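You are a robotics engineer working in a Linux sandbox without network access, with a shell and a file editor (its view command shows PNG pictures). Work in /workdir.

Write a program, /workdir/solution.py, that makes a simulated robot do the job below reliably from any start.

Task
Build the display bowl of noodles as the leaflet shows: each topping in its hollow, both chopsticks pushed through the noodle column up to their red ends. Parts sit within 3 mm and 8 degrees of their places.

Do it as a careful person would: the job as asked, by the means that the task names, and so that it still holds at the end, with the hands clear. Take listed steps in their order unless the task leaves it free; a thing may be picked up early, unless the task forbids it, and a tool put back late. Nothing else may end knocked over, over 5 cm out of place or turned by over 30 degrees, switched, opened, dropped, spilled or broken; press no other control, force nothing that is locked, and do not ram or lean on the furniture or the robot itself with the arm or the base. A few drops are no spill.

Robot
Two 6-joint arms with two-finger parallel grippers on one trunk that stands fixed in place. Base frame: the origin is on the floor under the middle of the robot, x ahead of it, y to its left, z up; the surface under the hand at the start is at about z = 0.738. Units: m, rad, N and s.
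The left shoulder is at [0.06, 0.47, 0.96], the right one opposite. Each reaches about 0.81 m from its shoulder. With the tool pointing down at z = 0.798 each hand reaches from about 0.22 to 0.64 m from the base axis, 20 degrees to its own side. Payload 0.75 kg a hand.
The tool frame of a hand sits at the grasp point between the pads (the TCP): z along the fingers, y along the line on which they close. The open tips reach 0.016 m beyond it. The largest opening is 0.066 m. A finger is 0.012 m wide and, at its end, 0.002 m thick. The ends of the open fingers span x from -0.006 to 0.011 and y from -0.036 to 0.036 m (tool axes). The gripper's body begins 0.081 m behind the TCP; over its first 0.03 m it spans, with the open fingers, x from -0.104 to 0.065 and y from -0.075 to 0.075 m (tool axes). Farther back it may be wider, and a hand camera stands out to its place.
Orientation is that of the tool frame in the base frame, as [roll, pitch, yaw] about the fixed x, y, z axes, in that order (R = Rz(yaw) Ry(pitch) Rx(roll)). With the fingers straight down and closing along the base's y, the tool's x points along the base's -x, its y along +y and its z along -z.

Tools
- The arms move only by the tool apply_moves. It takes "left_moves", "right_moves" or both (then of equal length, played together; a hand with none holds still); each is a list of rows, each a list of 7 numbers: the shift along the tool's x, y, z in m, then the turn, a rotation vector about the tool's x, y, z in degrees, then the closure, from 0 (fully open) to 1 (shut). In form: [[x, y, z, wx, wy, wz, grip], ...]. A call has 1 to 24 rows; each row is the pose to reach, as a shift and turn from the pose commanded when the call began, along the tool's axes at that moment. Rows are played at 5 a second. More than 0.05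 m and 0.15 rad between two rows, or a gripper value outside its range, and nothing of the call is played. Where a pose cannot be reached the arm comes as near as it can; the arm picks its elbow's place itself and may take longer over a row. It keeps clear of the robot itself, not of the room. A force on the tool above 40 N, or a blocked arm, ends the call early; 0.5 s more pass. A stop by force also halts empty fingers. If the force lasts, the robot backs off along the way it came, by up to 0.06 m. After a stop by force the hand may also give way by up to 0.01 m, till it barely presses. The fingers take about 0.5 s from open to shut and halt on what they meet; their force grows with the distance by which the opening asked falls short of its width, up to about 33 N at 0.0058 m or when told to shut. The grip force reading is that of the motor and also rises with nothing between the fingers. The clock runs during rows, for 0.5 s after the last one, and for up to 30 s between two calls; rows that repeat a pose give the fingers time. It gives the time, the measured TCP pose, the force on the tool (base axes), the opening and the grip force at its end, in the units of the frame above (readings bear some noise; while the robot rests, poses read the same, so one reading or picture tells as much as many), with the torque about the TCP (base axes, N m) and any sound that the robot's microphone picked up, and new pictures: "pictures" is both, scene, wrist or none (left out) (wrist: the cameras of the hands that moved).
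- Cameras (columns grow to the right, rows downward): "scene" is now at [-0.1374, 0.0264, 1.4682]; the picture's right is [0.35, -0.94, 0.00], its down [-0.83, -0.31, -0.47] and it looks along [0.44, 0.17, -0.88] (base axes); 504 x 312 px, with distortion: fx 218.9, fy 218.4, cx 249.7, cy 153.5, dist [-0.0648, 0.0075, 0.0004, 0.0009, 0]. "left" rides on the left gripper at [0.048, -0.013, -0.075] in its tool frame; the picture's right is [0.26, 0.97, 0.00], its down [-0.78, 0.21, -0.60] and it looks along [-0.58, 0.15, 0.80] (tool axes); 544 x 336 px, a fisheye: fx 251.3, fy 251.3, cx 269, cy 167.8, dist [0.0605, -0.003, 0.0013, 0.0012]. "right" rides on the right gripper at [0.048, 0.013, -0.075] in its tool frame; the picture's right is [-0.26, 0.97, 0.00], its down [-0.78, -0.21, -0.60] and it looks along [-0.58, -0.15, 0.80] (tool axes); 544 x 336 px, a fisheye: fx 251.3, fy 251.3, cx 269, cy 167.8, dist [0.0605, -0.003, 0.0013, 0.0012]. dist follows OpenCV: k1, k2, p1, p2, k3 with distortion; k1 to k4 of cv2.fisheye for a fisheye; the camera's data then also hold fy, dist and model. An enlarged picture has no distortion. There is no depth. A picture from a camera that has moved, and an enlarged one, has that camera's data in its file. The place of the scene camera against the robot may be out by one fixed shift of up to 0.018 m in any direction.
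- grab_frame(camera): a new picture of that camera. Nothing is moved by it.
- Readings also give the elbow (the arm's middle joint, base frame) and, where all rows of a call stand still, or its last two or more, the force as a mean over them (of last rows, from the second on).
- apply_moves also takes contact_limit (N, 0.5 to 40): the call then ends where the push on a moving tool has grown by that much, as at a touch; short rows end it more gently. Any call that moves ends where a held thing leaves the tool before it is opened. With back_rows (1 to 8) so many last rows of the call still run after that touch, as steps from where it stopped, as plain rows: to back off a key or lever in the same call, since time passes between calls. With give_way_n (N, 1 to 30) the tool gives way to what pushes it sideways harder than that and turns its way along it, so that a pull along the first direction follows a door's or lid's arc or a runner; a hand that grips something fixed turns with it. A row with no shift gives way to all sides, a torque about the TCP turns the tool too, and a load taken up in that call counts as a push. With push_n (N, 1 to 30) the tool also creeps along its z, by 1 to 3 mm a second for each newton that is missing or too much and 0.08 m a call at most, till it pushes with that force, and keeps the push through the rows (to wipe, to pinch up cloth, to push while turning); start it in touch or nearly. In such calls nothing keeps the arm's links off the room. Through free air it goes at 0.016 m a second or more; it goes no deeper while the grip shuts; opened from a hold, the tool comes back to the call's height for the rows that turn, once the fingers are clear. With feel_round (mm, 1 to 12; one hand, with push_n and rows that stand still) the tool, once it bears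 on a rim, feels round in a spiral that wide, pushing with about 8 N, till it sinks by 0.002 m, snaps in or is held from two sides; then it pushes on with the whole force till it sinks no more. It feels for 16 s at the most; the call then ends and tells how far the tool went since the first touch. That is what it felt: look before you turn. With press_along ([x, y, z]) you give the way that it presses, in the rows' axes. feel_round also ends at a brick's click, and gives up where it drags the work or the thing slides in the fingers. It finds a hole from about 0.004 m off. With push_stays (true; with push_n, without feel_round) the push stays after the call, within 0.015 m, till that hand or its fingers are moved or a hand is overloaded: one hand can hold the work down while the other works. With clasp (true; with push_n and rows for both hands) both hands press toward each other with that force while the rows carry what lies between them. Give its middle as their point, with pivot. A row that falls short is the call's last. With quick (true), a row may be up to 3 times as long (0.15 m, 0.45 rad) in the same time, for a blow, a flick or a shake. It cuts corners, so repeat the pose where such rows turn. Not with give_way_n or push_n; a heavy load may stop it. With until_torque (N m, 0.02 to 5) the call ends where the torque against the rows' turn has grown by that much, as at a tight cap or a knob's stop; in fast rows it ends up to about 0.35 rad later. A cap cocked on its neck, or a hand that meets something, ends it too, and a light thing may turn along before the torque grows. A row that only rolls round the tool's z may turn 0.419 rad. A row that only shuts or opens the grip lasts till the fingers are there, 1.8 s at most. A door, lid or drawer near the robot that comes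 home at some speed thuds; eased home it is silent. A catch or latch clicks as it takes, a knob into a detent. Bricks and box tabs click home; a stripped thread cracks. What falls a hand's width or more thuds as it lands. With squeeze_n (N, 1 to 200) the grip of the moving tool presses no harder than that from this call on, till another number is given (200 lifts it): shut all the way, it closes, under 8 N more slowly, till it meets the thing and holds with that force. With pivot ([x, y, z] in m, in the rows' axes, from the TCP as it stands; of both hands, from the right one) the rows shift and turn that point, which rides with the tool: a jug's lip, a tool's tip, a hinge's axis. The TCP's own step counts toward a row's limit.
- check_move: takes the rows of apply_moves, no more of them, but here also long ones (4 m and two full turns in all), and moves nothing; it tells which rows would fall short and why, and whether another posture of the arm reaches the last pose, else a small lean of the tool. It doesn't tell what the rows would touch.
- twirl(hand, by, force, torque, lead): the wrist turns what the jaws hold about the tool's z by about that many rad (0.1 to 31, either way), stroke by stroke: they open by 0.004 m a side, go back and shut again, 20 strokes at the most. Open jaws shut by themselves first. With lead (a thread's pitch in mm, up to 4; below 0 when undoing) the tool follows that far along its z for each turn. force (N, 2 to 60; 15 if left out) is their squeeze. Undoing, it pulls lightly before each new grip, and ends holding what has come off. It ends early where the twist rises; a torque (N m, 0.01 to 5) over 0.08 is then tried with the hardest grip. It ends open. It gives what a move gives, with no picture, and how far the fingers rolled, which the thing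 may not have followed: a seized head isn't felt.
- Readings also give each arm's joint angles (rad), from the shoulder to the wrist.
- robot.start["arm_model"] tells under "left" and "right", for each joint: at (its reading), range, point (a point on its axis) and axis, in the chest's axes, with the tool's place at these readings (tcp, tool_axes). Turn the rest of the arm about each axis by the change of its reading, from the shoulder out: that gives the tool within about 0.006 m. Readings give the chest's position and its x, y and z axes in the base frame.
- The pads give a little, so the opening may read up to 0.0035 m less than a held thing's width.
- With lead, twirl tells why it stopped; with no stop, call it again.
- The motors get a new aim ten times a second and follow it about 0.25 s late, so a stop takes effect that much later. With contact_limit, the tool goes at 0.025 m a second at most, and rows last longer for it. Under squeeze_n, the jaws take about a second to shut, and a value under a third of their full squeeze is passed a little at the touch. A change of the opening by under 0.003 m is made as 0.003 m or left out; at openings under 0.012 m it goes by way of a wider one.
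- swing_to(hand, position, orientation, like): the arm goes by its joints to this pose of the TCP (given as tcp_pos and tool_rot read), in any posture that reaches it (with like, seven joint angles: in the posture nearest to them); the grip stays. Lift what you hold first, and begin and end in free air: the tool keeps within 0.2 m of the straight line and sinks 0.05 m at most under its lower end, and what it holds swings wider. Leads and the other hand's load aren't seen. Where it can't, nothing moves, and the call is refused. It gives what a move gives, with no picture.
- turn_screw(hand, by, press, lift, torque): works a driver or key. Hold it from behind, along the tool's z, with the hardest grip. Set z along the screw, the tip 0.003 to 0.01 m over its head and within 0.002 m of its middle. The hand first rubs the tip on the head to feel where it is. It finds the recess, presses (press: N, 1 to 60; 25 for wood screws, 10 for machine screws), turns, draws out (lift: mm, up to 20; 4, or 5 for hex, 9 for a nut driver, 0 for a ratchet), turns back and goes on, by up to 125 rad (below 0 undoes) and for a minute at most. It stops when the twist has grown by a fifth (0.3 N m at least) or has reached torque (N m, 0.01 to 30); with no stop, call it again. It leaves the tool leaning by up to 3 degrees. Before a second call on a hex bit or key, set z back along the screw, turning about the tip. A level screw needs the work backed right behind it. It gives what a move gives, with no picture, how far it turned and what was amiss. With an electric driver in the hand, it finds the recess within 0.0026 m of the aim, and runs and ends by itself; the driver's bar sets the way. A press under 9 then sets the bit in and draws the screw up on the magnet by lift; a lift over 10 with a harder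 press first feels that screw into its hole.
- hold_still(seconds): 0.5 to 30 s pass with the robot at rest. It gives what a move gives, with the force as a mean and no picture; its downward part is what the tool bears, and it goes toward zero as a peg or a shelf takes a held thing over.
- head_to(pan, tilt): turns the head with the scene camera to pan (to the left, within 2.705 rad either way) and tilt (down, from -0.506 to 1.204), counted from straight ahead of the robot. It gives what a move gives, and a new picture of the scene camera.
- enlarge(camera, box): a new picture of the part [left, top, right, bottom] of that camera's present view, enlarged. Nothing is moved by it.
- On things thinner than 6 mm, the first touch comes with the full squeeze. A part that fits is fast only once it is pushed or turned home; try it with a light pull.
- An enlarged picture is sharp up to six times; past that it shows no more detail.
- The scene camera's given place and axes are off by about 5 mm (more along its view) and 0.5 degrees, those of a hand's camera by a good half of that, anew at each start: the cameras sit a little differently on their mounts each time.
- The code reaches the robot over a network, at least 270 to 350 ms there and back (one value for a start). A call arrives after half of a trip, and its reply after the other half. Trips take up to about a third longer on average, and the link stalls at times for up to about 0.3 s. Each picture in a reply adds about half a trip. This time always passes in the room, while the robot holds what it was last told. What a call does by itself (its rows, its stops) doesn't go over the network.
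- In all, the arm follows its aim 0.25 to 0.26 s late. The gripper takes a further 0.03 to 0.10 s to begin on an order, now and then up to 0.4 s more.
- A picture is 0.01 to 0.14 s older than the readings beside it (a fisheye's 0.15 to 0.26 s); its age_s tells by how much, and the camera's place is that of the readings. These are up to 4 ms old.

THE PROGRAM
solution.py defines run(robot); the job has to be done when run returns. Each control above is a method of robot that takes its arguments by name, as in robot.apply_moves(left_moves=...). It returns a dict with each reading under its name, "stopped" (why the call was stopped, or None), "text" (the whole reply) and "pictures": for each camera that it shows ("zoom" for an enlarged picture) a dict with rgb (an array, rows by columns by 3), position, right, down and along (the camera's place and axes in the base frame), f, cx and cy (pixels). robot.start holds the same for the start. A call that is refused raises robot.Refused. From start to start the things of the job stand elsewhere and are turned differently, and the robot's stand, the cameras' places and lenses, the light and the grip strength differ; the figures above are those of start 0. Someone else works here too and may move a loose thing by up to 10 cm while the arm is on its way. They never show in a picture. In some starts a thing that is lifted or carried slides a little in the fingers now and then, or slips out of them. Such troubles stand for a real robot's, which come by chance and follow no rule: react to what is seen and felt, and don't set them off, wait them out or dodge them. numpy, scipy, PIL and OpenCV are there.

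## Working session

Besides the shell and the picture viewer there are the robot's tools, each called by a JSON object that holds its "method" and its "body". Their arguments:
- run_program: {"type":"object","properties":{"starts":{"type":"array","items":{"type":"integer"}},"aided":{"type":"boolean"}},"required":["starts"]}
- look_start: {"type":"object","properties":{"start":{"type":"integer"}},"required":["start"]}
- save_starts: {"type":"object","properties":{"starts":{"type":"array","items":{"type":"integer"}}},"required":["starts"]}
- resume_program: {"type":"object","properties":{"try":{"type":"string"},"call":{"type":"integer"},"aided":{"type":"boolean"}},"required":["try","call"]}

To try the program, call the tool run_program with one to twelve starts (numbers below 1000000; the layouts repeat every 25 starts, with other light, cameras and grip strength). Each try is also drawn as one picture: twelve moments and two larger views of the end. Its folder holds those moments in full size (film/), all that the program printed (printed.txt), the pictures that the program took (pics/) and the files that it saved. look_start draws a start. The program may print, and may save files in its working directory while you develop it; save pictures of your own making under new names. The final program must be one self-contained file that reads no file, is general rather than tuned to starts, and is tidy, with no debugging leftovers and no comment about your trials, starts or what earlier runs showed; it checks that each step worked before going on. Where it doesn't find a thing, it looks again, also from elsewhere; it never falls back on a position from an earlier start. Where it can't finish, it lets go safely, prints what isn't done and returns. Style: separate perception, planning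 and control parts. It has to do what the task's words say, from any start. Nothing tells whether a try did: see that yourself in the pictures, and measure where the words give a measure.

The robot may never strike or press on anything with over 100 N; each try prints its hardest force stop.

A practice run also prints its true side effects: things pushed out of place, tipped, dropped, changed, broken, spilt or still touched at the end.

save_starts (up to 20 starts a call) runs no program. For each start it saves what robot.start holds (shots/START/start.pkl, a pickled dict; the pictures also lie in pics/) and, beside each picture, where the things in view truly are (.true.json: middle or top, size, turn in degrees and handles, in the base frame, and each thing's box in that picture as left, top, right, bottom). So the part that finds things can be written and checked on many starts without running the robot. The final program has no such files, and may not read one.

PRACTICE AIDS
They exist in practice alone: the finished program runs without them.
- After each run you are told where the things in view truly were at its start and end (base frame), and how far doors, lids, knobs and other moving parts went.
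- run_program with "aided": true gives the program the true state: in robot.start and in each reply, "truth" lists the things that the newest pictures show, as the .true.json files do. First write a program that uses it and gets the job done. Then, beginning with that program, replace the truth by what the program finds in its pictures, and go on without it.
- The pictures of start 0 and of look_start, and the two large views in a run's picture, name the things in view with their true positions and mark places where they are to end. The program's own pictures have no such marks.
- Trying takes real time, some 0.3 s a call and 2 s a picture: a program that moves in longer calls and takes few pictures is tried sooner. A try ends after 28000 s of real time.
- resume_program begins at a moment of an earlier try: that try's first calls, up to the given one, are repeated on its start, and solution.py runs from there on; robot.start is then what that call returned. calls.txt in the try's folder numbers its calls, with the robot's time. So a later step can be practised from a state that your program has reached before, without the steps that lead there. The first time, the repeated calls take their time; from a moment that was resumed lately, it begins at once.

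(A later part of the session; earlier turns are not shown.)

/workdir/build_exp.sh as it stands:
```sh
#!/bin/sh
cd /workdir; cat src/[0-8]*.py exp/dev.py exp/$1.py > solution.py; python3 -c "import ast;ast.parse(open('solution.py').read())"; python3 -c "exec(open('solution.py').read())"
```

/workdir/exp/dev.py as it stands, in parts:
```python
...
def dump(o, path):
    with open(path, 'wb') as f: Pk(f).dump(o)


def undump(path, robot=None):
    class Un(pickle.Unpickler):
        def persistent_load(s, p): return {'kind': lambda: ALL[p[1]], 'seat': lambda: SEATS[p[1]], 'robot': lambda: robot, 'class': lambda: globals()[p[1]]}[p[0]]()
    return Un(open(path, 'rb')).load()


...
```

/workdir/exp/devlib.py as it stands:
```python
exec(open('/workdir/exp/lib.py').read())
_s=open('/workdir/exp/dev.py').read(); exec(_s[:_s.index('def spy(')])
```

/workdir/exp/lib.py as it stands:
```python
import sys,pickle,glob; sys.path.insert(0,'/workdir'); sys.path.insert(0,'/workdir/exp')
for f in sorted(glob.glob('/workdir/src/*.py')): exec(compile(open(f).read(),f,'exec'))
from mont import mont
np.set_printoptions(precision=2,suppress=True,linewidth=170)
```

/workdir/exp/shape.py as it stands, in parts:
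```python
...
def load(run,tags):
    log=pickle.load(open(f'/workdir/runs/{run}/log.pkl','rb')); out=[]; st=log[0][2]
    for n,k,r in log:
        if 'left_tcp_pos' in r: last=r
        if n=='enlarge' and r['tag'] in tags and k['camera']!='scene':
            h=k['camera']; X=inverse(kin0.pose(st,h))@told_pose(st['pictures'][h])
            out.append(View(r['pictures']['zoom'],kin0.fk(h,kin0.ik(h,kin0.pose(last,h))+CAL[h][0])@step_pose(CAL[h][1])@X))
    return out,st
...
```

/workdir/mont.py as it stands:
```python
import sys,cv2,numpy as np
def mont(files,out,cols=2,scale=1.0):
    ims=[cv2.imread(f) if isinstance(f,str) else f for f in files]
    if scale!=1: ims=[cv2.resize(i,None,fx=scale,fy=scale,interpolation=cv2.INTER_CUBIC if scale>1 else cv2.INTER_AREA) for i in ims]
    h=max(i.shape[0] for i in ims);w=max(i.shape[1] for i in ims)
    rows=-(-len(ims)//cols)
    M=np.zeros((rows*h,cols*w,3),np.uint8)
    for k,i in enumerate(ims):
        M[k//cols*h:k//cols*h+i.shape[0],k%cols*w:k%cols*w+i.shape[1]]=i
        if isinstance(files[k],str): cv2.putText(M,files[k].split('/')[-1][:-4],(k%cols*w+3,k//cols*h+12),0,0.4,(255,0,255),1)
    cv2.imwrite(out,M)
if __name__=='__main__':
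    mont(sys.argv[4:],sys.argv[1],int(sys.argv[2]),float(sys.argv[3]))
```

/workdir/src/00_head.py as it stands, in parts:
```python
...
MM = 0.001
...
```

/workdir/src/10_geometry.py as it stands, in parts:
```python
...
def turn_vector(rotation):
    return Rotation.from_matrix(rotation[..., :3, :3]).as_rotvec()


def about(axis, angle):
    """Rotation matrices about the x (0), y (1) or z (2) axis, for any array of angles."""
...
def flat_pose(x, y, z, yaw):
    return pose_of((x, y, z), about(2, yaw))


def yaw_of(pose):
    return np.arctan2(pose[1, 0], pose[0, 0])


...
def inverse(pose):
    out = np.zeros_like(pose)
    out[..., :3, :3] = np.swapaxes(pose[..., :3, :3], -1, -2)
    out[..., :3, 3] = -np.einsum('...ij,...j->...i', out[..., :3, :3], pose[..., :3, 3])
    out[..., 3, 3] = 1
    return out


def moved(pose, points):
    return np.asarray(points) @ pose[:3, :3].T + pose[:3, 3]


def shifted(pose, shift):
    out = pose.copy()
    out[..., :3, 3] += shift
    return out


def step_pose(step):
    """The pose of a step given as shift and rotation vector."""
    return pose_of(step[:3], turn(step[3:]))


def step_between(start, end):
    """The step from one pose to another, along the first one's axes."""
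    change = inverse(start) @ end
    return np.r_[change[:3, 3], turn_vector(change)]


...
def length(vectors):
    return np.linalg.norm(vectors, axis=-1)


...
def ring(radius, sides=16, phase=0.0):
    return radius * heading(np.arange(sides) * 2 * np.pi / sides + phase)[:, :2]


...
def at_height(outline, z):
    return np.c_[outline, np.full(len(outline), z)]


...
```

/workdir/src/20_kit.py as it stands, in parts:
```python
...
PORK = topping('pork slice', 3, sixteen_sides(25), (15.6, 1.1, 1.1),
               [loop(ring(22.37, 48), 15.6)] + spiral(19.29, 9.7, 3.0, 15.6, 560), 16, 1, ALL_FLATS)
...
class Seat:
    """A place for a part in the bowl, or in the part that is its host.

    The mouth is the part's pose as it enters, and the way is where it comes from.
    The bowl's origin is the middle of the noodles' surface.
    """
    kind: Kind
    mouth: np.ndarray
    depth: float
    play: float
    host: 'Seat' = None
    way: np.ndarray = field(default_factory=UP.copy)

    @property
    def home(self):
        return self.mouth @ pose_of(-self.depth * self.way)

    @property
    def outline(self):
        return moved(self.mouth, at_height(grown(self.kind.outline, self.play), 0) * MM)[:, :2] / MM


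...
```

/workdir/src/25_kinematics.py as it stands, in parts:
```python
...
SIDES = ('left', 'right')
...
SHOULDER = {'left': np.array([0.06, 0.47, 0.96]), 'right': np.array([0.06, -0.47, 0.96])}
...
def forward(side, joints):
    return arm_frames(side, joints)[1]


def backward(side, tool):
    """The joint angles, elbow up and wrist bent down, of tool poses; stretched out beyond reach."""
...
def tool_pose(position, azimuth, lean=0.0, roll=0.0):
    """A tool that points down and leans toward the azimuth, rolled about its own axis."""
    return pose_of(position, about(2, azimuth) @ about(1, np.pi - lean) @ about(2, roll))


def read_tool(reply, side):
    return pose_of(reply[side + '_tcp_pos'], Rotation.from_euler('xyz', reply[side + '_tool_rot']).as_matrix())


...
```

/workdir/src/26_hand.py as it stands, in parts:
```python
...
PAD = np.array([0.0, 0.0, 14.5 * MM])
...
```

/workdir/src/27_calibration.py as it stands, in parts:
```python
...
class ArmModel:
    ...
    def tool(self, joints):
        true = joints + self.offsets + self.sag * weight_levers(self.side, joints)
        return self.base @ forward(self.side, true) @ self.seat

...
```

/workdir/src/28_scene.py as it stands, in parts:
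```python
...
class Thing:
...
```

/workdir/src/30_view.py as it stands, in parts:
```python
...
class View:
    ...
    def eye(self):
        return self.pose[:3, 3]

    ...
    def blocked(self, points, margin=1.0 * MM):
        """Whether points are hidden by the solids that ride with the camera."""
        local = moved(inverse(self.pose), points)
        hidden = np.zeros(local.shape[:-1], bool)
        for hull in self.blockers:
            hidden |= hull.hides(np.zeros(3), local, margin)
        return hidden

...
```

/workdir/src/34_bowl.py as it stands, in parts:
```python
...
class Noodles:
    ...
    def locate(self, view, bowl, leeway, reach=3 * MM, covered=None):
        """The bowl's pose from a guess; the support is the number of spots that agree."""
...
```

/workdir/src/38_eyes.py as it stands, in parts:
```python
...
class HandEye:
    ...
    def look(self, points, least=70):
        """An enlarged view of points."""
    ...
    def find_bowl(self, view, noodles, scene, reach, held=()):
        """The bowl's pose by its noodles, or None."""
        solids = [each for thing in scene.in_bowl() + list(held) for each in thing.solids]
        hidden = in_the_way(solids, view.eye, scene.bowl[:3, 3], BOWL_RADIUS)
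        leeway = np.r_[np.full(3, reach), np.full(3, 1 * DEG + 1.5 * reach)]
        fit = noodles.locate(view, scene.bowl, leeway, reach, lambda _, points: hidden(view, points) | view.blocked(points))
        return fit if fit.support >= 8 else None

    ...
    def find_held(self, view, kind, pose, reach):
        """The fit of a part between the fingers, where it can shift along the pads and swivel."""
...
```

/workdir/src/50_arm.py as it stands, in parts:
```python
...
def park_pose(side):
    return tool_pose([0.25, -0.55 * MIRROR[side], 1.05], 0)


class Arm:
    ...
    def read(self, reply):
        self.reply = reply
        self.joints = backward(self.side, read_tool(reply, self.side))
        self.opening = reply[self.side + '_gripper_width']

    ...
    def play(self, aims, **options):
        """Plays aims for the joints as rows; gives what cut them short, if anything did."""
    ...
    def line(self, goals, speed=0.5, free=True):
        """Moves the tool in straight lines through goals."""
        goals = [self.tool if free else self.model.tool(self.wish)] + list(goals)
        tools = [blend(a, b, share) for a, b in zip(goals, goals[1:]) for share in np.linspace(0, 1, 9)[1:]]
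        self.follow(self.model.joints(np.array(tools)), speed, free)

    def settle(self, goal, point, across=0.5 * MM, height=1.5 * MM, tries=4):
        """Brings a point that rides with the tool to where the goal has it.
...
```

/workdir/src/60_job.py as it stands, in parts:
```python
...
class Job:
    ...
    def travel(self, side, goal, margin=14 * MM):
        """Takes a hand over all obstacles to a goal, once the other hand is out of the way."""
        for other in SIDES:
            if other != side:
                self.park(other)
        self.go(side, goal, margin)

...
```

```bash
cd /workdir && cat > exp/lag3.py <<'EOF'
exec(open('/workdir/exp/lib.py').read())
def chain(path):
    L=pickle.load(open(path,'rb')); cmd={}; out={h:[] for h in SIDES}
    for n,name,k,r in L:
        if name=='swing_to': cmd[k['hand']]=park_pose(k['hand'])
        if name=='apply_moves':
            h='left' if 'left_moves' in k else 'right'
            if 'push_n' in k or r['stopped'] or any('out of reach' in a for a in r): cmd[h]=None
            if cmd[h] is None: continue
            rows=np.array(k[h+'_moves']); T=[cmd[h]@step_pose(np.r_[x[:3],np.radians(x[3:6])]) for x in rows]
            Q=backward(h,np.array([cmd[h]]+T)); cmd[h]=T[-1]
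            out[h].append((n,Q,backward(h,read_tool(r,h)),np.delete(r[h+'_joint angles'],2),r))
    return out
if __name__=='__main__':
  for s,h in ((15,'right'),(17,'left')):
    o=chain(f'runs/012_start{s}/log.pkl')[h]; print(s,h)
    for (n0,Q0,q0,_,_),(n,Q,q,j,r) in list(zip(o,o[1:]))[:36]:
        f=lambda v:' '.join(f'{x:6.1f}' for x in np.clip(v*1e3,-999,999))
        print(f'{n:3} dc',f(Q[-1]-Q[0]),'| lag',f(q-Q[-1]))
EOF
python3 exp/lag3.py
```

```text
15 right
 31 dc  -55.4   94.9 -183.1   35.7  198.5 -999.0 | lag    1.5    9.5   11.9   -2.6   -1.5    5.0
 32 dc  -50.1   99.2 -177.1   28.5  180.1 -999.0 | lag    1.3   11.6    7.6   -0.7    0.8    4.8
 33 dc  -49.4  100.6 -148.9   28.4  155.2 -999.0 | lag    3.0    6.8    7.5   -5.2    0.3    7.6
 35 dc   22.1   76.1 -192.7  144.6  270.2  999.0 | lag   -3.3   12.9    2.0   -5.0    3.5    3.5
 36 dc   17.4   77.5 -120.3  147.9  208.9  999.0 | lag   -2.8    6.2   24.2   -7.9  -12.4   -9.5
 38 dc  101.2 -627.4  999.0 -646.5 -961.1 -999.0 | lag    0.1   35.3   -3.6    2.7    5.2    9.4
 40 dc    0.0    0.0    0.0    0.0    0.0    0.0 | lag    0.5   36.0   -4.7    2.0    7.6    6.7
 41 dc -921.6   18.7  342.6  291.9 -169.0  999.0 | lag    2.4   -5.0   11.8   -3.4   -4.5   -1.8
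 43 dc    8.4   42.3    6.4    0.5  -42.7  -11.6 | lag   -0.6    5.2    5.1   -4.8    2.1    6.5
 44 dc   -7.6   55.2    9.7    1.3  -72.0    1.0 | lag    4.4    0.5    2.8   -4.4    2.2    0.1
 45 dc   -0.1    2.8    2.6    0.0   -1.2    7.2 | lag    4.3    4.1    1.0   -3.8   -0.9    5.2
 46 dc   -0.0    0.6   -0.5    1.3   12.4  -15.5 | lag    3.4    6.4   -0.3    2.8    2.1    2.2
 47 dc    7.6  -29.7    4.1  -15.3  -18.6   17.9 | lag   -1.6   28.7   -1.5    4.1    3.6   -1.1
 48 dc    0.2   -0.3   -0.3    9.8   15.9    0.6 | lag   -0.0   28.6   -0.0   -3.0   -6.0    2.2
 49 dc    0.0    0.0    0.0    0.0    0.0    0.0 | lag   -0.1   28.5    0.2    0.1   -6.0    1.9
 50 dc  401.2  201.6 -568.2    8.2  370.6 -999.0 | lag   -2.6    6.5   14.6    1.7   -6.7    1.5
 51 dc  414.3  209.2 -556.1    4.7  340.6 -999.0 | lag   -2.2   10.7   13.9   -1.7   -5.6    3.0
 53 dc    2.1  -40.3   84.4  -20.9  -96.6   21.7 | lag   -3.1   48.3  -22.9    3.2   17.0    0.1
 54 dc   -0.1   -4.3   15.3    9.7  -10.2  -11.5 | lag   -0.5   44.5   -3.3   -5.9    1.2    9.7
 55 dc   -7.3   32.6  -25.7    1.0   18.1   -1.8 | lag    3.2   11.0   13.0   -0.5   -6.0    1.8
 56 dc   -0.4   -0.7    1.2    1.0  -11.6   11.0 | lag    1.7   15.7    3.0   -0.4    4.7   -7.2
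 57 dc   -0.4    0.8   -1.7    3.4   14.8   -0.5 | lag    1.9   14.0    7.9   -3.1   -7.9   -2.1
 59 dc   -0.0   -0.2    0.6    3.2   -0.8    3.2 | lag    1.7   14.7    4.7   -0.6   -4.0   -5.6
 60 dc   12.6  -40.8   67.7  -26.1  -72.3   13.1 | lag   -2.7   34.2   -6.1    4.2   10.3    0.6
 61 dc   -0.1   35.2    5.5   -0.0   -9.9    0.1 | lag   -0.9   -0.2    0.1   -2.6    3.9    2.9
 62 dc    0.0    0.0    0.0    0.0    0.0    0.0 | lag   -0.7    5.0    4.0    1.5    1.9    2.1
 63 dc    2.6  -75.8  -53.2   -3.2   94.5   -2.4 | lag   -3.6   43.4    9.1   -0.8   -0.7    1.2
 65 dc    0.0    0.0    0.0    0.0    0.0    0.0 | lag   -2.8   43.1    6.7   -0.8    2.1    1.9
 66 dc -198.1 -112.0  241.1  108.0  -59.2  999.0 | lag    0.9   34.5    7.7   -2.4   -4.6   -3.5
 67 dc -172.8   -1.6  269.1  100.4 -182.7  999.0 | lag    1.8   14.9  -15.5   -5.7   14.7    1.7
 69 dc   -0.9   21.6   21.3    7.6  -43.9    3.2 | lag    2.7   10.1   -8.5   -2.1   11.2   -2.8
 70 dc   -0.2   51.6   -4.4    3.7  -51.1  -14.6 | lag    2.6    6.7    7.3   -3.1    2.3    5.3
 71 dc   -0.0   -0.8   10.8    2.5   -7.7   -4.9 | lag    2.7    7.3    1.7   -1.9   -0.9    5.5
 72 dc    0.0    4.2  -19.1  -11.1   27.2    8.2 | lag    2.3    4.8   14.6    5.8   -6.6   -2.8
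 73 dc   -0.1    2.0   -7.8    0.0   -6.9    1.2 | lag    2.2    7.2   10.7   -1.7    5.3   -1.9
 74 dc   -0.0    0.4   -0.4   15.5   -0.1  -10.0 | lag    1.8    9.1    6.9   -4.7    4.6    2.6
17 left
 17 dc  529.3  455.5 -455.2   -3.2 -143.6  999.0 | lag    0.5    8.4   14.6   -2.1    3.4   -1.4
 20 dc  -37.2  101.4 -195.1   17.2  187.5 -999.0 | lag    2.7    7.7   16.5   -1.6   -4.3    2.0
 21 dc  -31.8  105.0 -190.9   10.5  171.8 -999.0 | lag    2.5    7.2   17.8   -1.1   -5.1    4.2
 22 dc  -31.3  105.9 -158.0   10.5  143.0 -999.0 | lag    2.8    0.7   15.2    0.8   -4.8    6.7
 24 dc  -11.4    9.0  -61.5  156.9  218.0  999.0 | lag    4.1   14.3    1.2   -3.8    6.3   -0.7
 25 dc  -11.3   12.6   28.9  158.8  150.1  999.0 | lag    2.2   10.2    8.4   -3.9    0.3   -0.8
 27 dc  137.9 -479.8  869.9 -621.9 -880.6 -999.0 | lag   -2.3   17.1    5.6    4.0    4.3    2.6
 29 dc -999.0 -962.3  560.7  308.4  578.3  844.2 | lag    7.5   13.3   -0.4   -4.5   -5.2   -1.3
 40 dc    0.0    0.0    0.0    0.0    0.0    0.0 | lag    8.6   10.4    4.2   -4.1   -4.9    4.8
 43 dc  490.5  834.3    8.3  -14.1 -838.1  999.0 | lag   -6.8    2.5   -0.5    3.8    3.9  -10.5
 45 dc    8.9   41.1    4.9   -1.4  -44.0 -180.7 | lag   -7.7    1.6    0.1    6.7    4.3   -3.4
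 46 dc    1.6   70.4    3.4   -3.3  -73.6   10.7 | lag   -5.6    2.1    1.8   10.9    2.6  -14.1
 47 dc    0.3    0.0    0.4   -8.5   -2.6    7.9 | lag   -1.3    4.8    0.4    4.6    5.7   -3.3
 48 dc    0.9    0.5   -0.2   -8.9   -2.7    7.3 | lag   -1.6    5.7    0.6   11.3    8.5   -8.2
 49 dc  -12.6  -27.2    0.1   21.7    7.6  -26.9 | lag    2.5   29.5    0.5   -5.9   -0.2    2.5
 50 dc   -0.3    0.2   -0.0   11.2   -2.3   -7.2 | lag    0.6   29.3    0.1    2.9    3.0   -2.8
 51 dc    0.0   -0.0    0.0    0.0    0.0    0.0 | lag   -0.2   26.6    0.4    5.0    2.6   -9.3
 52 dc  699.7  346.4 -999.0  -23.6  681.8  151.2 | lag    3.0   -0.4   24.8    1.5   -9.0    5.2
 54 dc  -16.2   21.0   33.6   21.3  -51.6  -29.9 | lag    3.1    4.1    4.1   -4.4    4.1    7.0
 55 dc   -0.8    0.6   -1.0   10.1    7.7   -4.6 | lag    3.8    6.7    7.4   -3.9    1.3    6.1
 56 dc   10.2  -35.4    3.4  -18.8  -11.1   16.7 | lag   -3.3   41.5    2.4    7.8    6.3   -2.3
 57 dc    0.9   -4.4    3.3   -3.2   -2.2   -0.1 | lag   -3.3   35.6    8.0    4.4   -2.5    0.8
 58 dc   -0.0   -0.9    1.0   10.6   11.0   -9.9 | lag   -1.2   37.1    6.5   -6.4   -7.8    9.9
 60 dc    0.4    0.1   -0.1  -11.4  -16.0   10.7 | lag   -1.7   35.8    8.5   -0.0    5.7   -3.3
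 61 dc   -0.0   -0.2    0.4   10.0   -6.4    3.8 | lag   -1.7   35.1    7.9   -3.2    3.0   -0.5
 62 dc   -0.0   -0.2   -0.0  -11.4   10.1   -9.6 | lag   -1.3   33.6    9.3    4.2   -4.3    3.9
 63 dc   -9.3   43.8  -32.9   15.5   16.4   -3.1 | lag   -1.0    0.8   22.9   -5.3   -2.6   -1.8
 64 dc    4.4   15.0   22.7    1.2  -30.3    4.8 | lag   -3.8   -4.4    0.5   -4.6   12.7    1.2
 65 dc   -0.0    5.7    3.3    0.0   -9.0   -0.1 | lag   -4.0  -10.0   -2.9   -2.0   12.5    0.0
```

```bash
cd /workdir && python3 - <<'EOF'
__name__='x'
exec(open('/workdir/exp/lag3.py').read())
for s in (15,17):
  for h in SIDES:
    o=chain(f'runs/012_start{s}/log.pkl')[h]
    print(s,h,'read diff',np.std([q-j for n,Q,q,j,r in o],0)*1e3)
    for (n0,Q0,q0,j0,r0),(n,Q,q,j,r) in zip(o,o[1:]):
        if np.abs(Q[-1]-Q[0]).max()<1e-6 and r[h+'_grasp_force']<5 and r0[h+'_grasp_force']<5: print('  ',n,(j-j0)*1e3,step_between(read_tool(r0,h),read_tool(r,h))*1e3)
L=pickle.load(open('runs/012_start15/log.pkl','rb'))
# resting arm while the other moves
P=[(n,name,np.round(r['left_joint angles'],3),r['left_tcp_pos']) for n,name,k,r in L if 'left_tcp_pos' in r and 27<n<50]
np.set_printoptions(precision=4)
for p in P: print(*p)
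EOF
```

```text
Traceback (most recent call last):
  File "<stdin>", line 2, in <module>
  File "<string>", line 1, in <module>
  File "<string>", line 2, in <module>
  File "/workdir/src/20_kit.py", line 130, in <module>
    @dataclass(eq=False)
     ~~~~~~~~~^^^^^^^^^^
AttributeError: 'NoneType' object has no attribute '__dict__'. Did you mean: '__dir__'?
```

```bash
cd /workdir && sed -i "s/host: 'Seat' = None/host: object = None/" src/20_kit.py && python3 - <<'EOF'
__name__='x'
exec(open('/workdir/exp/lag3.py').read())
for s in (15,17):
  for h in SIDES:
    o=chain(f'runs/012_start{s}/log.pkl')[h]
    print(s,h,'read diff',np.std([q-j for n,Q,q,j,r in o],0)*1e3)
    for (n0,Q0,q0,j0,r0),(n,Q,q,j,r) in zip(o,o[1:]):
        if np.abs(Q[-1]-Q[0]).max()<1e-6 and r[h+'_grasp_force']<5 and r0[h+'_grasp_force']<5: print('  ',n,(j-j0)*1e3,step_between(read_tool(r0,h),read_tool(r,h))*1e3)
L=pickle.load(open('runs/012_start15/log.pkl','rb'))
# resting arm while the other moves
P=[(n,name,np.round(r['left_joint angles'],3),r['left_tcp_pos']) for n,name,k,r in L if 'left_tcp_pos' in r and 25<n<45]
np.set_printoptions(precision=4)
for p in P: print(*p)
EOF
```

```text
15 left read diff [0.62 1.1  2.11 0.94 2.01 1.11]
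   118 [-6. -2.  1.  0.  0. -5.] [0.72 0.36 0.31 2.   1.   0.06]
15 right read diff [0.61 0.99 1.7  1.03 1.65 1.08]
   40 [ 0.  0.  2. -2.  0. -2.] [ 0.05  0.13 -0.02 -1.46  1.36 -3.3 ]
   65 [ 0.  0. -4.  0.  2.  0.] [-0.17 -0.41 -0.9   0.    0.    0.  ]
   89 [ 0. -2. -3.  0.  2.  1.] [ 0.49  0.06 -1.43 -2.4   0.08  1.96]
17 left read diff [0.71 0.82 1.15 1.2  1.07 0.98]
   40 [ 0. -1.  3.  0.  0.  5.] [ 1.15 -0.62  0.8   0.94  1.89 -5.04]
17 right read diff [0.65 1.36 2.29 0.96 1.9  0.94]
   166 [0. 0. 0. 0. 1. 7.] [ 0.19  0.12  0.1  -0.27 -0.73  7.03]
26 apply_moves [ 0.466  0.215  0.     1.614 -0.077  1.108  0.15 ] [0.4708, 0.2788, 0.9687]
27 apply_moves [-0.415 -0.567  0.     2.142 -0.051  1.525 -0.447] [0.2365, 0.5589, 1.0449]
28 apply_moves [-0.421 -0.569  0.     2.142 -0.051  1.525 -0.452] [0.236, 0.5595, 1.0448]
31 apply_moves [-0.421 -0.569  0.     2.142 -0.051  1.525 -0.452] [0.236, 0.5595, 1.0448]
32 apply_moves [-0.421 -0.569  0.     2.142 -0.051  1.525 -0.452] [0.236, 0.5595, 1.0448]
33 apply_moves [-0.421 -0.569  0.     2.142 -0.051  1.525 -0.452] [0.236, 0.5595, 1.0448]
35 apply_moves [-0.421 -0.569  0.     2.142 -0.051  1.525 -0.452] [0.236, 0.5595, 1.0448]
36 apply_moves [-0.421 -0.569  0.     2.142 -0.051  1.525 -0.452] [0.236, 0.5595, 1.0448]
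38 apply_moves [-0.421 -0.569  0.     2.142 -0.051  1.525 -0.452] [0.236, 0.5594, 1.0448]
40 apply_moves [-0.421 -0.569  0.     2.143 -0.051  1.525 -0.452] [0.236, 0.5594, 1.0448]
41 apply_moves [-0.421 -0.569  0.     2.143 -0.051  1.525 -0.452] [0.236, 0.5594, 1.0448]
43 apply_moves [-0.421 -0.569  0.     2.143 -0.051  1.525 -0.452] [0.236, 0.5594, 1.0448]
44 apply_moves [-0.421 -0.569  0.     2.143 -0.051  1.525 -0.452] [0.236, 0.5594, 1.0448]
```

```bash
cd /workdir && ls runs/012_start17/snap* && cat > exp/x2.py <<'EOF'
def experiment(robot):
    n, job, _ = undump('/workdir/runs/012_start17/snap39.pkl', robot); sc = job.scene; h = 'left'; arm = job.arms[h]; eye = job.eyes[h]
    T = tool_pose(sc.bowl[:3, 3] + [-0.02, 0.02, 0.045], -0.8, 0.15, 0.5); job.travel(h, T); out = []
    base = arm.aim.copy()
    def rec(d, still):
        arm.play([base + d] * (1 + still)); j0 = np.delete(arm.reply[h + '_joint angles'], 2)
        arm.read(robot.hold_still(seconds=1.0)); j = np.delete(arm.reply[h + '_joint angles'], 2)
        view = eye.look(np.r_[arm.tool[:2, 3], sc.bowl[2, 3]] + at_height(ring(60 * MM), 0))
        f = job.head.noodles.locate(view, sc.bowl, np.r_[.01, .01, .01, .05, .05, .05], 4 * MM, lambda v, p: v.blocked(p))
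        out.append((d, j0, j, arm.joints, sc.bowl @ inverse(f.pose) @ view.pose))
    for k in [0, 3, 6, 9, 12, 15, 12, 9, 6, 3, 0, -3, -6, -9, -12, 0, 12, 2]: rec(np.array([0, 0, 0, 1, 1, 1]) * k * 1e-3, 0)
    for k in [-50, 5, -50, 5, -40, -43, -46]: rec(np.array([0, k, 0, 2, 2, 2]) * 1e-3, 0)
    for k in [3, 6, 9, 12, 9, 6, 3, 0, -3, -6, -9, -12]: rec(np.array([k, -20, 2 * k, 2, 2, 2]) * 1e-3, 0)
    dump((out, arm.model, base), 'out.pkl')
EOF
./build_exp.sh x2
```

```text
runs/012_start17/snap104.pkl
runs/012_start17/snap128.pkl
runs/012_start17/snap15.pkl
runs/012_start17/snap155.pkl
runs/012_start17/snap182.pkl
runs/012_start17/snap39.pkl
runs/012_start17/snap58.pkl
runs/012_start17/snap84.pkl
```

{"method": "resume_program", "body": {"try": "012_start17", "call": 39, "aided": true}}

```text
start 17: the program ran to its end; ended at 250 s after 114 calls; force stops 0; side effects: none; picture: runs/013_start17/film.png
truly, at the start (base frame, m): red display bowl middle [0.442, 0.088, 0.782], turned -90.0 degrees; plastic pork slice middle [0.325, 0.387, 0.747], turned 66.0 degrees; plastic pork slice middle [0.483, 0.469, 0.747], turned 115.0 degrees; plastic pork slice middle [0.263, 0.477, 0.747], turned -5.0 degrees; plastic egg half middle [0.411, 0.349, 0.748], turned -14.0 degrees; plastic egg half middle [0.667, 0.33, 0.748], turned 52.0 degrees; plastic fish cake middle [0.402, 0.412, 0.747], turned 129.0 degrees; plastic fish cake middle [0.33, 0.526, 0.747], turned 133.0 degrees; plastic mushroom middle [0.57, 0.512, 0.75], turned 150.0 degrees; plastic sweetcorn heap middle [0.369, -0.292, 0.747], turned -7.0 degrees; plastic butter cube middle [0.578, -0.081, 0.747], turned 113.0 degrees; plastic spring onion heap middle [0.356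, -0.119, 0.747], turned 179.0 degrees; plastic bamboo shoot middle [0.449, -0.094, 0.748], turned 129.0 degrees; plastic bamboo shoot middle [0.252, 0.076, 0.748], turned -32.0 degrees; plastic seaweed sheet middle [0.529, 0.309, 0.777], turned -86.0 degrees; plastic seaweed sheet middle [0.523, 0.388, 0.777], turned -86.0 degrees
truly, at the end (base frame, m): red display bowl middle [0.442, 0.088, 0.782], turned -90.0 degrees; plastic pork slice middle [0.325, 0.387, 0.747], turned 66.0 degrees; plastic pork slice middle [0.483, 0.469, 0.747], turned 115.0 degrees; plastic pork slice middle [0.263, 0.477, 0.747], turned -5.0 degrees; plastic egg half middle [0.411, 0.349, 0.748], turned -14.0 degrees; plastic egg half middle [0.667, 0.33, 0.748], turned 52.0 degrees; plastic fish cake middle [0.402, 0.412, 0.747], turned 129.0 degrees; plastic fish cake middle [0.33, 0.526, 0.747], turned 133.0 degrees; plastic mushroom middle [0.57, 0.512, 0.75], turned 150.0 degrees; plastic sweetcorn heap middle [0.369, -0.292, 0.747], turned -7.0 degrees; plastic spring onion heap middle [0.356, -0.119, 0.747], turned 179.0 degrees; plastic bamboo shoot middle [0.449, -0.094, 0.748], turned 129.0 degrees; plastic bamboo shoot middle [0.252, 0.076, 0.748], turned -32.0 degrees; plastic seaweed sheet middle [0.529, 0.309, 0.777], turned -86.0 degrees; plastic seaweed sheet middle [0.523, 0.388, 0.777], turned -86.0 degrees; plastic noodle column middle [0.301, -0.234, 0.805], turned -110.0 degrees
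```

```bash
cd /workdir && cat runs/013_start17/printed.txt; python3 - <<'EOF'
exec(open('/workdir/exp/devlib.py').read())
out,m,base=undump('runs/013_start17/out.pkl'); f=lambda v:' '.join(f'{x:5.1f}' for x in v*1e3); g=lambda v:' '.join(f'{x:3.0f}' for x in v*1e3)
R=about(2,-0.8); E=[]
for d,j0,j,q,cam in out:
    T=cam@inverse(m.mount); p=moved(T,PAD)
    if not E: p0=p
    e1=(p-moved(m.tool(j),PAD))@R; e2=(p-moved(m.tool(q),PAD))@R; E.append(np.r_[e1,e2])
    print(g(d),'|',g(j-base),'|',g(j-j0),'| true',f((p-p0)@R),'| -joint',f(e1),'| -tcp',f(e2))
print(np.std(E,0)*1e3)
EOF
```

```text
  0   0   0   0   0   0 |  -4   8  14   3   4   4 |   0   0   0   0   0   0 | true   0.0   0.0   0.0 | -joint  -0.4  -0.3  -0.4 | -tcp  -0.1   0.0  -0.2
  0   0   0   3   3   3 |  -4   8  14   3   2   4 |   0   0   0   0   0   0 | true   0.5  -0.2   0.0 | -joint  -0.4  -0.5  -0.4 | -tcp  -0.1  -0.1  -0.1
  0   0   0   6   6   6 |  -2   8  14   4   2  10 |   0   0   0   0   0   0 | true   0.6  -0.9   0.0 | -joint  -0.2   0.1  -0.4 | -tcp   0.1   0.0  -0.0
  0   0   0   9   9   9 |  -2   8  14   4   2  10 |   0   0   0   0   0   0 | true   0.6  -0.9   0.0 | -joint  -0.2   0.1  -0.4 | -tcp   0.1   0.0  -0.0
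  0   0   0  12  12  12 |  -2   8  14  15   8  12 |   0   0   0   0   0   0 | true  -0.5  -2.8  -0.1 | -joint  -0.1   0.2  -0.4 | -tcp  -0.0  -0.1  -0.0
  0   0   0  15  15  15 |  -2   8  14  15   8  14 |   0   0   0   0   0   0 | true  -0.5  -2.8  -0.1 | -joint  -0.1   0.2  -0.3 | -tcp  -0.0  -0.2  -0.0
  0   0   0  12  12  12 |  -2   8  14  15   8  14 |   0   0   0   0   0   0 | true  -0.7  -2.8  -0.1 | -joint  -0.2   0.2  -0.4 | -tcp  -0.0  -0.1  -0.0
  0   0   0   9   9   9 |  -2   8  14  10  11  14 |   0   0   0   2   0  -2 | true  -1.1  -2.2  -0.2 | -joint  -0.0  -0.1  -0.4 | -tcp  -0.1  -0.1  -0.0
  0   0   0   6   6   6 |  -2   8  14  10  11  14 |   0   0   0   0   0   0 | true  -1.1  -2.2  -0.2 | -joint  -0.0  -0.1  -0.4 | -tcp  -0.1  -0.1  -0.0
  0   0   0   3   3   3 |   1   8  14   4   4  14 |   1   0   0   0   0   0 | true   0.3  -2.4  -0.0 | -joint  -0.1   0.1  -0.4 | -tcp   0.1  -0.2  -0.2
  0   0   0   0   0   0 |   1   8  14   4   4  12 |   0   0   0   0   0   0 | true   0.3  -2.4   0.0 | -joint  -0.1   0.1  -0.4 | -tcp   0.1  -0.1  -0.1
  0   0   0  -3  -3  -3 |   1   8  14  -1  -5   9 |   0   0   0   0   0  -1 | true   2.1  -1.7   0.3 | -joint  -0.3  -0.1  -0.4 | -tcp  -0.1  -0.1  -0.2
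  0   0   0  -6  -6  -6 |   1   8  14  -1  -5   0 |   0   0   0   0   0  -4 | true   2.3  -1.7   0.3 | -joint  -0.1  -0.1  -0.4 | -tcp  -0.0  -0.1  -0.2
  0   0   0  -9  -9  -9 |   1   8  14  -8 -13   0 |   0   0   0  -2   0   3 | true   4.1  -0.3   0.6 | -joint   0.0  -0.0  -0.3 | -tcp  -0.2   0.2  -0.0
  0   0   0 -12 -12 -12 |   1   8  14 -11 -13  -3 |   0   0   0   0   0   0 | true   4.1   0.3   0.6 | -joint   0.1   0.1  -0.3 | -tcp  -0.1  -0.1  -0.1
  0   0   0   0   0   0 |   1   8  14  -1   1  -2 |   0   0   0   0   7   0 | true   1.0  -1.8   0.1 | -joint  -0.1  -0.2  -0.4 | -tcp  -0.2   0.0  -0.1
  0   0   0  12  12  12 |   1   8  14   8   2  12 |   0   0   0   0   0   0 | true   0.5  -3.3   0.0 | -joint  -0.3  -0.1  -0.4 | -tcp  -0.0  -0.1   0.1
  0   0   0   2   2   2 |   1   8  14   4   6   7 |   0   0   0   0   0   0 | true  -0.1  -2.6  -0.1 | -joint  -0.1  -0.1  -0.4 | -tcp  -0.1  -0.1   0.1
  0 -50   0   2   2   2 |   1 -18  14   4   6   7 |   0   0   0   0   0   0 | true   3.0  -2.6  14.0 | -joint   0.1  -0.2   0.3 | -tcp  -0.1  -0.0  -0.0
  0   5   0   2   2   2 |   1   9   5   4   8   7 |   0   1   0   0   0   0 | true   2.0  -2.6   1.7 | -joint  -0.5  -0.1  -0.7 | -tcp   0.0  -0.2  -0.1
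  0 -50   0   2   2   2 |   1 -18   7   4   8   7 |   0   0   0   0  -1   0 | true   5.0  -2.6  16.6 | -joint   0.2  -0.2   0.8 | -tcp  -0.2   0.1   0.2
  0   5   0   2   2   2 |   1  11   5   4   8   7 |   0   2   0   0   0   0 | true   1.8  -2.6   1.2 | -joint  -0.5  -0.1  -0.2 | -tcp  -0.1  -0.0  -0.1
  0 -40   0   2   2   2 |   1  -1   7   1   1   7 |   0   0   0   0   0   0 | true   4.6  -2.1   7.1 | -joint   0.2  -0.2  -0.1 | -tcp  -0.2  -0.2  -0.2
  0 -43   0   2   2   2 |   1  -1   7   1   1   7 |   0   0   0   0   0   0 | true   4.7  -2.1   7.3 | -joint   0.2  -0.2   0.1 | -tcp  -0.2  -0.2  -0.2
  0 -46   0   2   2   2 |   1  -8   7   1   1   7 |   0   0   0   0   0   0 | true   5.4  -2.1  10.8 | -joint   0.2  -0.2  -0.1 | -tcp  -0.1  -0.1   0.1
  3 -20   6   2   2   2 |   1  -8   9   3   1   5 |   0   0   0   0   0   0 | true   4.3  -2.4   9.8 | -joint  -0.3  -0.1  -0.5 | -tcp  -0.1  -0.0  -0.2
  6 -20  12   2   2   2 |   3  -8  19   3  -1   7 |   2   0   0   0   0   0 | true   1.6  -3.3   7.0 | -joint  -0.0   0.1  -0.2 | -tcp  -0.1   0.1  -0.0
  9 -20  18   2   2   2 |   5  -8  30   3  -3   4 |   0   0   2   0  -2   0 | true  -1.6  -4.6   3.8 | -joint  -0.0  -0.2  -0.1 | -tcp  -0.4  -0.1  -0.0
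 12 -20  24   2   2   2 |  10  -8  32   3  -3   9 |   0   0   0   0   0   0 | true  -2.5  -7.2   2.9 | -joint  -0.3  -0.2  -0.4 | -tcp  -0.1   0.2  -0.1
  9 -20  18   2   2   2 |  10  -8  32   3  -5   9 |   0   0   0   0   0   0 | true  -2.2  -7.2   3.0 | -joint  -0.4  -0.2  -0.4 | -tcp  -0.1   0.2  -0.1
  6 -20  12   2   2   2 |  10  -8  28   3  -1   9 |   0   0   0   0   0   0 | true  -1.5  -7.2   4.2 | -joint  -0.1  -0.2  -0.3 | -tcp  -0.1   0.1   0.0
  3 -20   6   2   2   2 |   5  -8  19   4   4  10 |   0   0   0  -2   0   3 | true   0.6  -4.9   6.9 | -joint  -0.0  -0.4  -0.2 | -tcp  -0.1  -0.2  -0.1
  0 -20   0   2   2   2 |   5  -8   7   4   9   7 |   0   0   0   0   0  -2 | true   3.5  -4.5  10.4 | -joint  -0.0   0.1  -0.2 | -tcp  -0.2   0.0  -0.2
 -3 -20  -6   2   2   2 |   3  -8  -0   4   9   9 |   0   0   0   0   0   0 | true   5.4  -3.4  12.2 | -joint  -0.4   0.1  -0.6 | -tcp  -0.2  -0.2   0.1
 -6 -20 -12   2   2   2 |  -2  -6 -10   4  15   7 |   0   0   0   0   0  -2 | true   8.0  -1.2  15.2 | -joint   0.4  -0.4   0.5 | -tcp  -0.1  -0.3   0.1
 -9 -20 -18   2   2   2 |  -4  -6 -10   4  13   7 |   0   0   0   0   0   0 | true   8.2   0.2  15.2 | -joint   0.1   0.0   0.5 | -tcp  -0.1  -0.2   0.1
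-12 -20 -24   2   2   2 | -11  -6 -10   4   4   9 |  -2   0   0   0   0   0 | true  10.2   3.3  15.6 | -joint   0.3  -0.6   0.6 | -tcp  -0.2  -0.0  -0.0
[0.22 0.19 0.33 0.09 0.12 0.09]
```

```bash
cd /workdir && sed -n 44,50p runs/013_start17/calls.txt | cut -c1-250; python3 - <<'EOF'
exec(open('/workdir/exp/devlib.py').read())
out,m,base=undump('runs/013_start17/out.pkl'); f=lambda v:' '.join(f'{x:5.1f}' for x in v*1e3); g=lambda v:' '.join(f'{x:3.0f}' for x in v*1e3)
print(base)
R=about(2,-0.8); q0=out[0][3]
for d,j0,j,q,cam in out:
    C=forward('left',q0+d); T=forward('left',q)
    print(g(d),'|',f(q-q0),'| pos',f((T-C)[:3,3]@R),'| rot',f(turn_vector(T@inverse(C))@R))
EOF
```

```text
44 106.5 s hold_still
45 106.9 s enlarge
46 108.6 s apply_moves
47 110.5 s hold_still
48 110.9 s enlarge
49 112.6 s apply_moves
50 114.5 s hold_still
[ 0.78  0.56  1.42  0.01  0.98 -0.47]
  0   0   0   0   0   0 |   0.0   0.0   0.0   0.0   0.0   0.0 | pos   0.0   0.0   0.0 | rot   0.0   0.0   0.0
  0   0   0   3   3   3 |   0.7  -0.2   0.7  -1.4  -3.2   2.6 | pos   1.0   0.4   0.1 | rot   4.2  -5.6  -2.9
  0   0   0   6   6   6 |   1.2  -0.4   1.5   1.4  -4.4   9.6 | pos   1.6   0.2   0.1 | rot   3.9  -9.1   0.5
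  0   0   0   9   9   9 |   1.2  -0.4   1.5   1.4  -4.4   9.6 | pos   2.2   0.7   0.1 | rot   7.2 -12.1  -3.6
  0   0   0  12  12  12 |   1.1   0.4  -0.1  10.8   3.0  11.1 | pos   1.8  -0.3   0.1 | rot   1.5  -8.7  -2.3
  0   0   0  15  15  15 |   1.4   0.9  -1.1   9.9   4.3  13.8 | pos   2.4   0.2   0.2 | rot   5.1 -10.8  -4.4
  0   0   0  12  12  12 |   1.6   0.6  -0.7   9.9   4.2  14.0 | pos   1.7  -0.4   0.1 | rot   1.9  -7.8  -0.3
  0   0   0   9   9   9 |   2.0  -0.5   1.5   5.4   3.1  11.8 | pos   0.7  -0.4  -0.1 | rot   3.1  -4.7  -0.6
  0   0   0   6   6   6 |   2.0  -0.5   1.5   5.4   3.1  11.8 | pos   0.1  -0.9  -0.1 | rot  -0.2  -1.7   3.5
  0   0   0   3   3   3 |   4.2  -0.6   1.3   0.1  -2.2  11.1 | pos   0.7  -1.7   0.1 | rot   1.5  -4.4   2.7
  0   0   0   0   0   0 |   4.2  -0.6   1.3   0.3  -2.2  10.0 | pos   0.1  -2.2   0.0 | rot  -1.8  -1.4   5.9
  0   0   0  -3  -3  -3 |   4.7   0.2  -0.3  -4.6  -9.3   7.6 | pos   1.4  -2.1   0.2 | rot  -0.1  -6.3   5.2
  0   0   0  -6  -6  -6 |   4.9   0.1  -0.2  -5.2 -10.2   0.3 | pos   0.9  -2.6   0.1 | rot  -1.6  -4.2   1.7
  0   0   0  -9  -9  -9 |   5.2   0.7  -0.5 -12.1 -19.4  -1.1 | pos   2.2  -2.1   0.1 | rot   1.8 -10.1   1.3
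  0   0   0 -12 -12 -12 |   4.0   0.1   0.2 -13.6 -19.5  -6.5 | pos   1.4  -1.8   0.1 | rot   0.6  -7.2   0.8
  0   0   0   0   0   0 |   5.0   0.6  -0.6  -4.4  -4.5  -2.4 | pos   1.0  -1.8  -0.0 | rot   4.5  -4.4  -9.1
  0   0   0  12  12  12 |   4.4   0.7  -0.4   5.3  -1.9   9.5 | pos   2.8  -1.0   0.1 | rot   6.9 -13.5  -9.3
  0   0   0   2   2   2 |   4.7   0.5   0.3   0.2  -0.3   4.6 | pos   0.4  -2.1  -0.2 | rot   1.3  -1.6  -2.9
  0 -50   0   2   2   2 |   5.1 -26.5  -0.8   0.1   0.9   5.8 | pos  -1.5  -2.3 -11.9 | rot   0.7  21.7  -2.0
  0   5   0   2   2   2 |   4.4   1.8  -9.1   0.7   4.6   4.2 | pos   2.8  -2.0   4.3 | rot   1.0  -9.7  -2.8
  0 -50   0   2   2   2 |   4.6 -26.8  -8.3   2.2   2.8   4.7 | pos   0.5  -2.4  -9.5 | rot  -1.0  15.8  -1.9
  0   5   0   2   2   2 |   4.9   1.4  -6.1   0.1   0.6   5.1 | pos   2.6  -2.2   3.7 | rot   1.4 -11.0  -2.6
  0 -40   0   2   2   2 |   4.5  -8.3  -9.3  -1.8  -3.1   5.8 | pos   1.1  -1.6 -13.4 | rot   2.6  17.5  -2.2
  0 -43   0   2   2   2 |   4.6  -9.3  -8.0  -2.4  -4.7   6.3 | pos   0.9  -1.6 -14.8 | rot   3.0  19.2  -2.0
  0 -46   0   2   2   2 |   4.9 -15.8  -7.3  -2.3  -5.5   6.0 | pos   1.2  -1.8 -13.1 | rot   3.0  15.5  -2.5
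  3 -20   6   2   2   2 |   4.8 -16.0  -4.6  -0.5  -4.0   3.7 | pos   4.2  -0.5   1.4 | rot   2.2 -12.5  -1.1
  6 -20  12   2   2   2 |   6.6 -15.9   4.9  -0.1  -6.5   6.7 | pos   3.5   0.1   0.3 | rot   1.3 -11.4   3.3
  9 -20  18   2   2   2 |   9.1 -14.8  13.6  -0.9  -6.8   3.0 | pos   2.7   0.5  -1.1 | rot   2.6  -8.0  -0.2
 12 -20  24   2   2   2 |  14.5 -15.8  18.0  -0.8  -7.7   8.1 | pos   3.4  -0.8  -0.0 | rot   1.8 -11.4   2.5
  9 -20  18   2   2   2 |  14.1 -15.9  18.4   0.3  -9.8   7.2 | pos   1.8  -2.3  -1.9 | rot   0.9  -7.2  -0.5
  6 -20  12   2   2   2 |  14.7 -15.6  13.9  -2.0  -6.4   9.1 | pos   0.6  -3.8  -2.6 | rot   2.6  -2.0  -3.2
  3 -20   6   2   2   2 |   9.6 -16.3   5.5  -1.3  -2.7   8.1 | pos   0.7  -2.8  -1.6 | rot   2.1  -1.4  -1.9
  0 -20   0   2   2   2 |   8.5 -15.0  -9.3   0.7   5.9   4.4 | pos   1.8  -4.2   0.1 | rot   0.7  -0.3  -6.7
 -3 -20  -6   2   2   2 |   6.7 -15.5 -13.3  -1.3   3.2  10.1 | pos   1.7  -4.5  -0.1 | rot   1.6  -1.4  -3.0
 -6 -20 -12   2   2   2 |   1.4 -14.7 -25.0   1.6   9.3   2.9 | pos   2.2  -3.8   1.0 | rot   0.2  -0.4  -6.9
 -9 -20 -18   2   2   2 |   0.2 -15.0 -24.2  -2.2   7.5   7.7 | pos   0.5  -4.1  -0.9 | rot   2.7   4.4  -5.3
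-12 -20 -24   2   2   2 |  -5.8 -14.5 -25.7  -0.4  -1.0   6.3 | pos   0.7  -2.8  -2.3 | rot   1.4   1.0  -2.8
```

```bash
cd /workdir
cat > exp/x3.py <<'EOF'
def experiment(robot):
    n, job, (t, b) = undump('/workdir/runs/012_start17/snap128.pkl', robot); sc = job.scene; h = 'left'; arm = job.arms[h]; eye = job.eyes[h]
    P = arm.tool @ job.held.pose; foot = job.held.pose[:3, 3]; c = moved(b, [-7e-3, 45e-3, 0]); P = flat_pose(*c, yaw_of(P))
    d = c - SHOULDER[h]; R = about(2, np.arctan2(d[1], d[0])); at = lambda *v: shifted(P, R @ v * MM) @ inverse(job.held.pose)
    job.travel(h, at(0, 0, 20)); print(length(d[:2]), arm.joints)
    def show(v, pic=False):
        s = ''
        if pic:
            pose = arm.tool @ job.held.pose; view = eye.look(c + at_height(ring(65 * MM), 0)); f = eye.find_held(view, PORK, pose, 1.5 * MM); g = eye.find_bowl(view, job.head.noodles, sc, 6 * MM, [Thing(PORK, f.pose)])
            s = (moved(b @ inverse(g.pose), f.pose[:3, 3]) - c) @ R * 1e3
        print(np.array(v, float), (moved(arm.tool, foot) - c) @ R * 1e3, np.array(arm.reply[h + '_force']) @ R, s)
    for z in (-2, -5):
        arm.line([at(0, 0, 4)], 0.3); arm.settle(at(0, 0, 4), foot, 1 * MM); show((0, 0, 4), 1)
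        arm.line([at(0, 0, z)], 0.1, False); show((0, 0, z), 1)
        for v in [(0, y, z) for y in (3, 6, 9, 12, 6, 0, -6, -12, 0)] + [(x, 0, z) for x in (3, 6, 9, 3, -3, -9)]:
            arm.line([at(*v)], 0.1, False); show(v, abs(v[1]) == 12 or abs(v[0]) == 9)
EOF
./build_exp.sh x3
```

```text
(no output)
```

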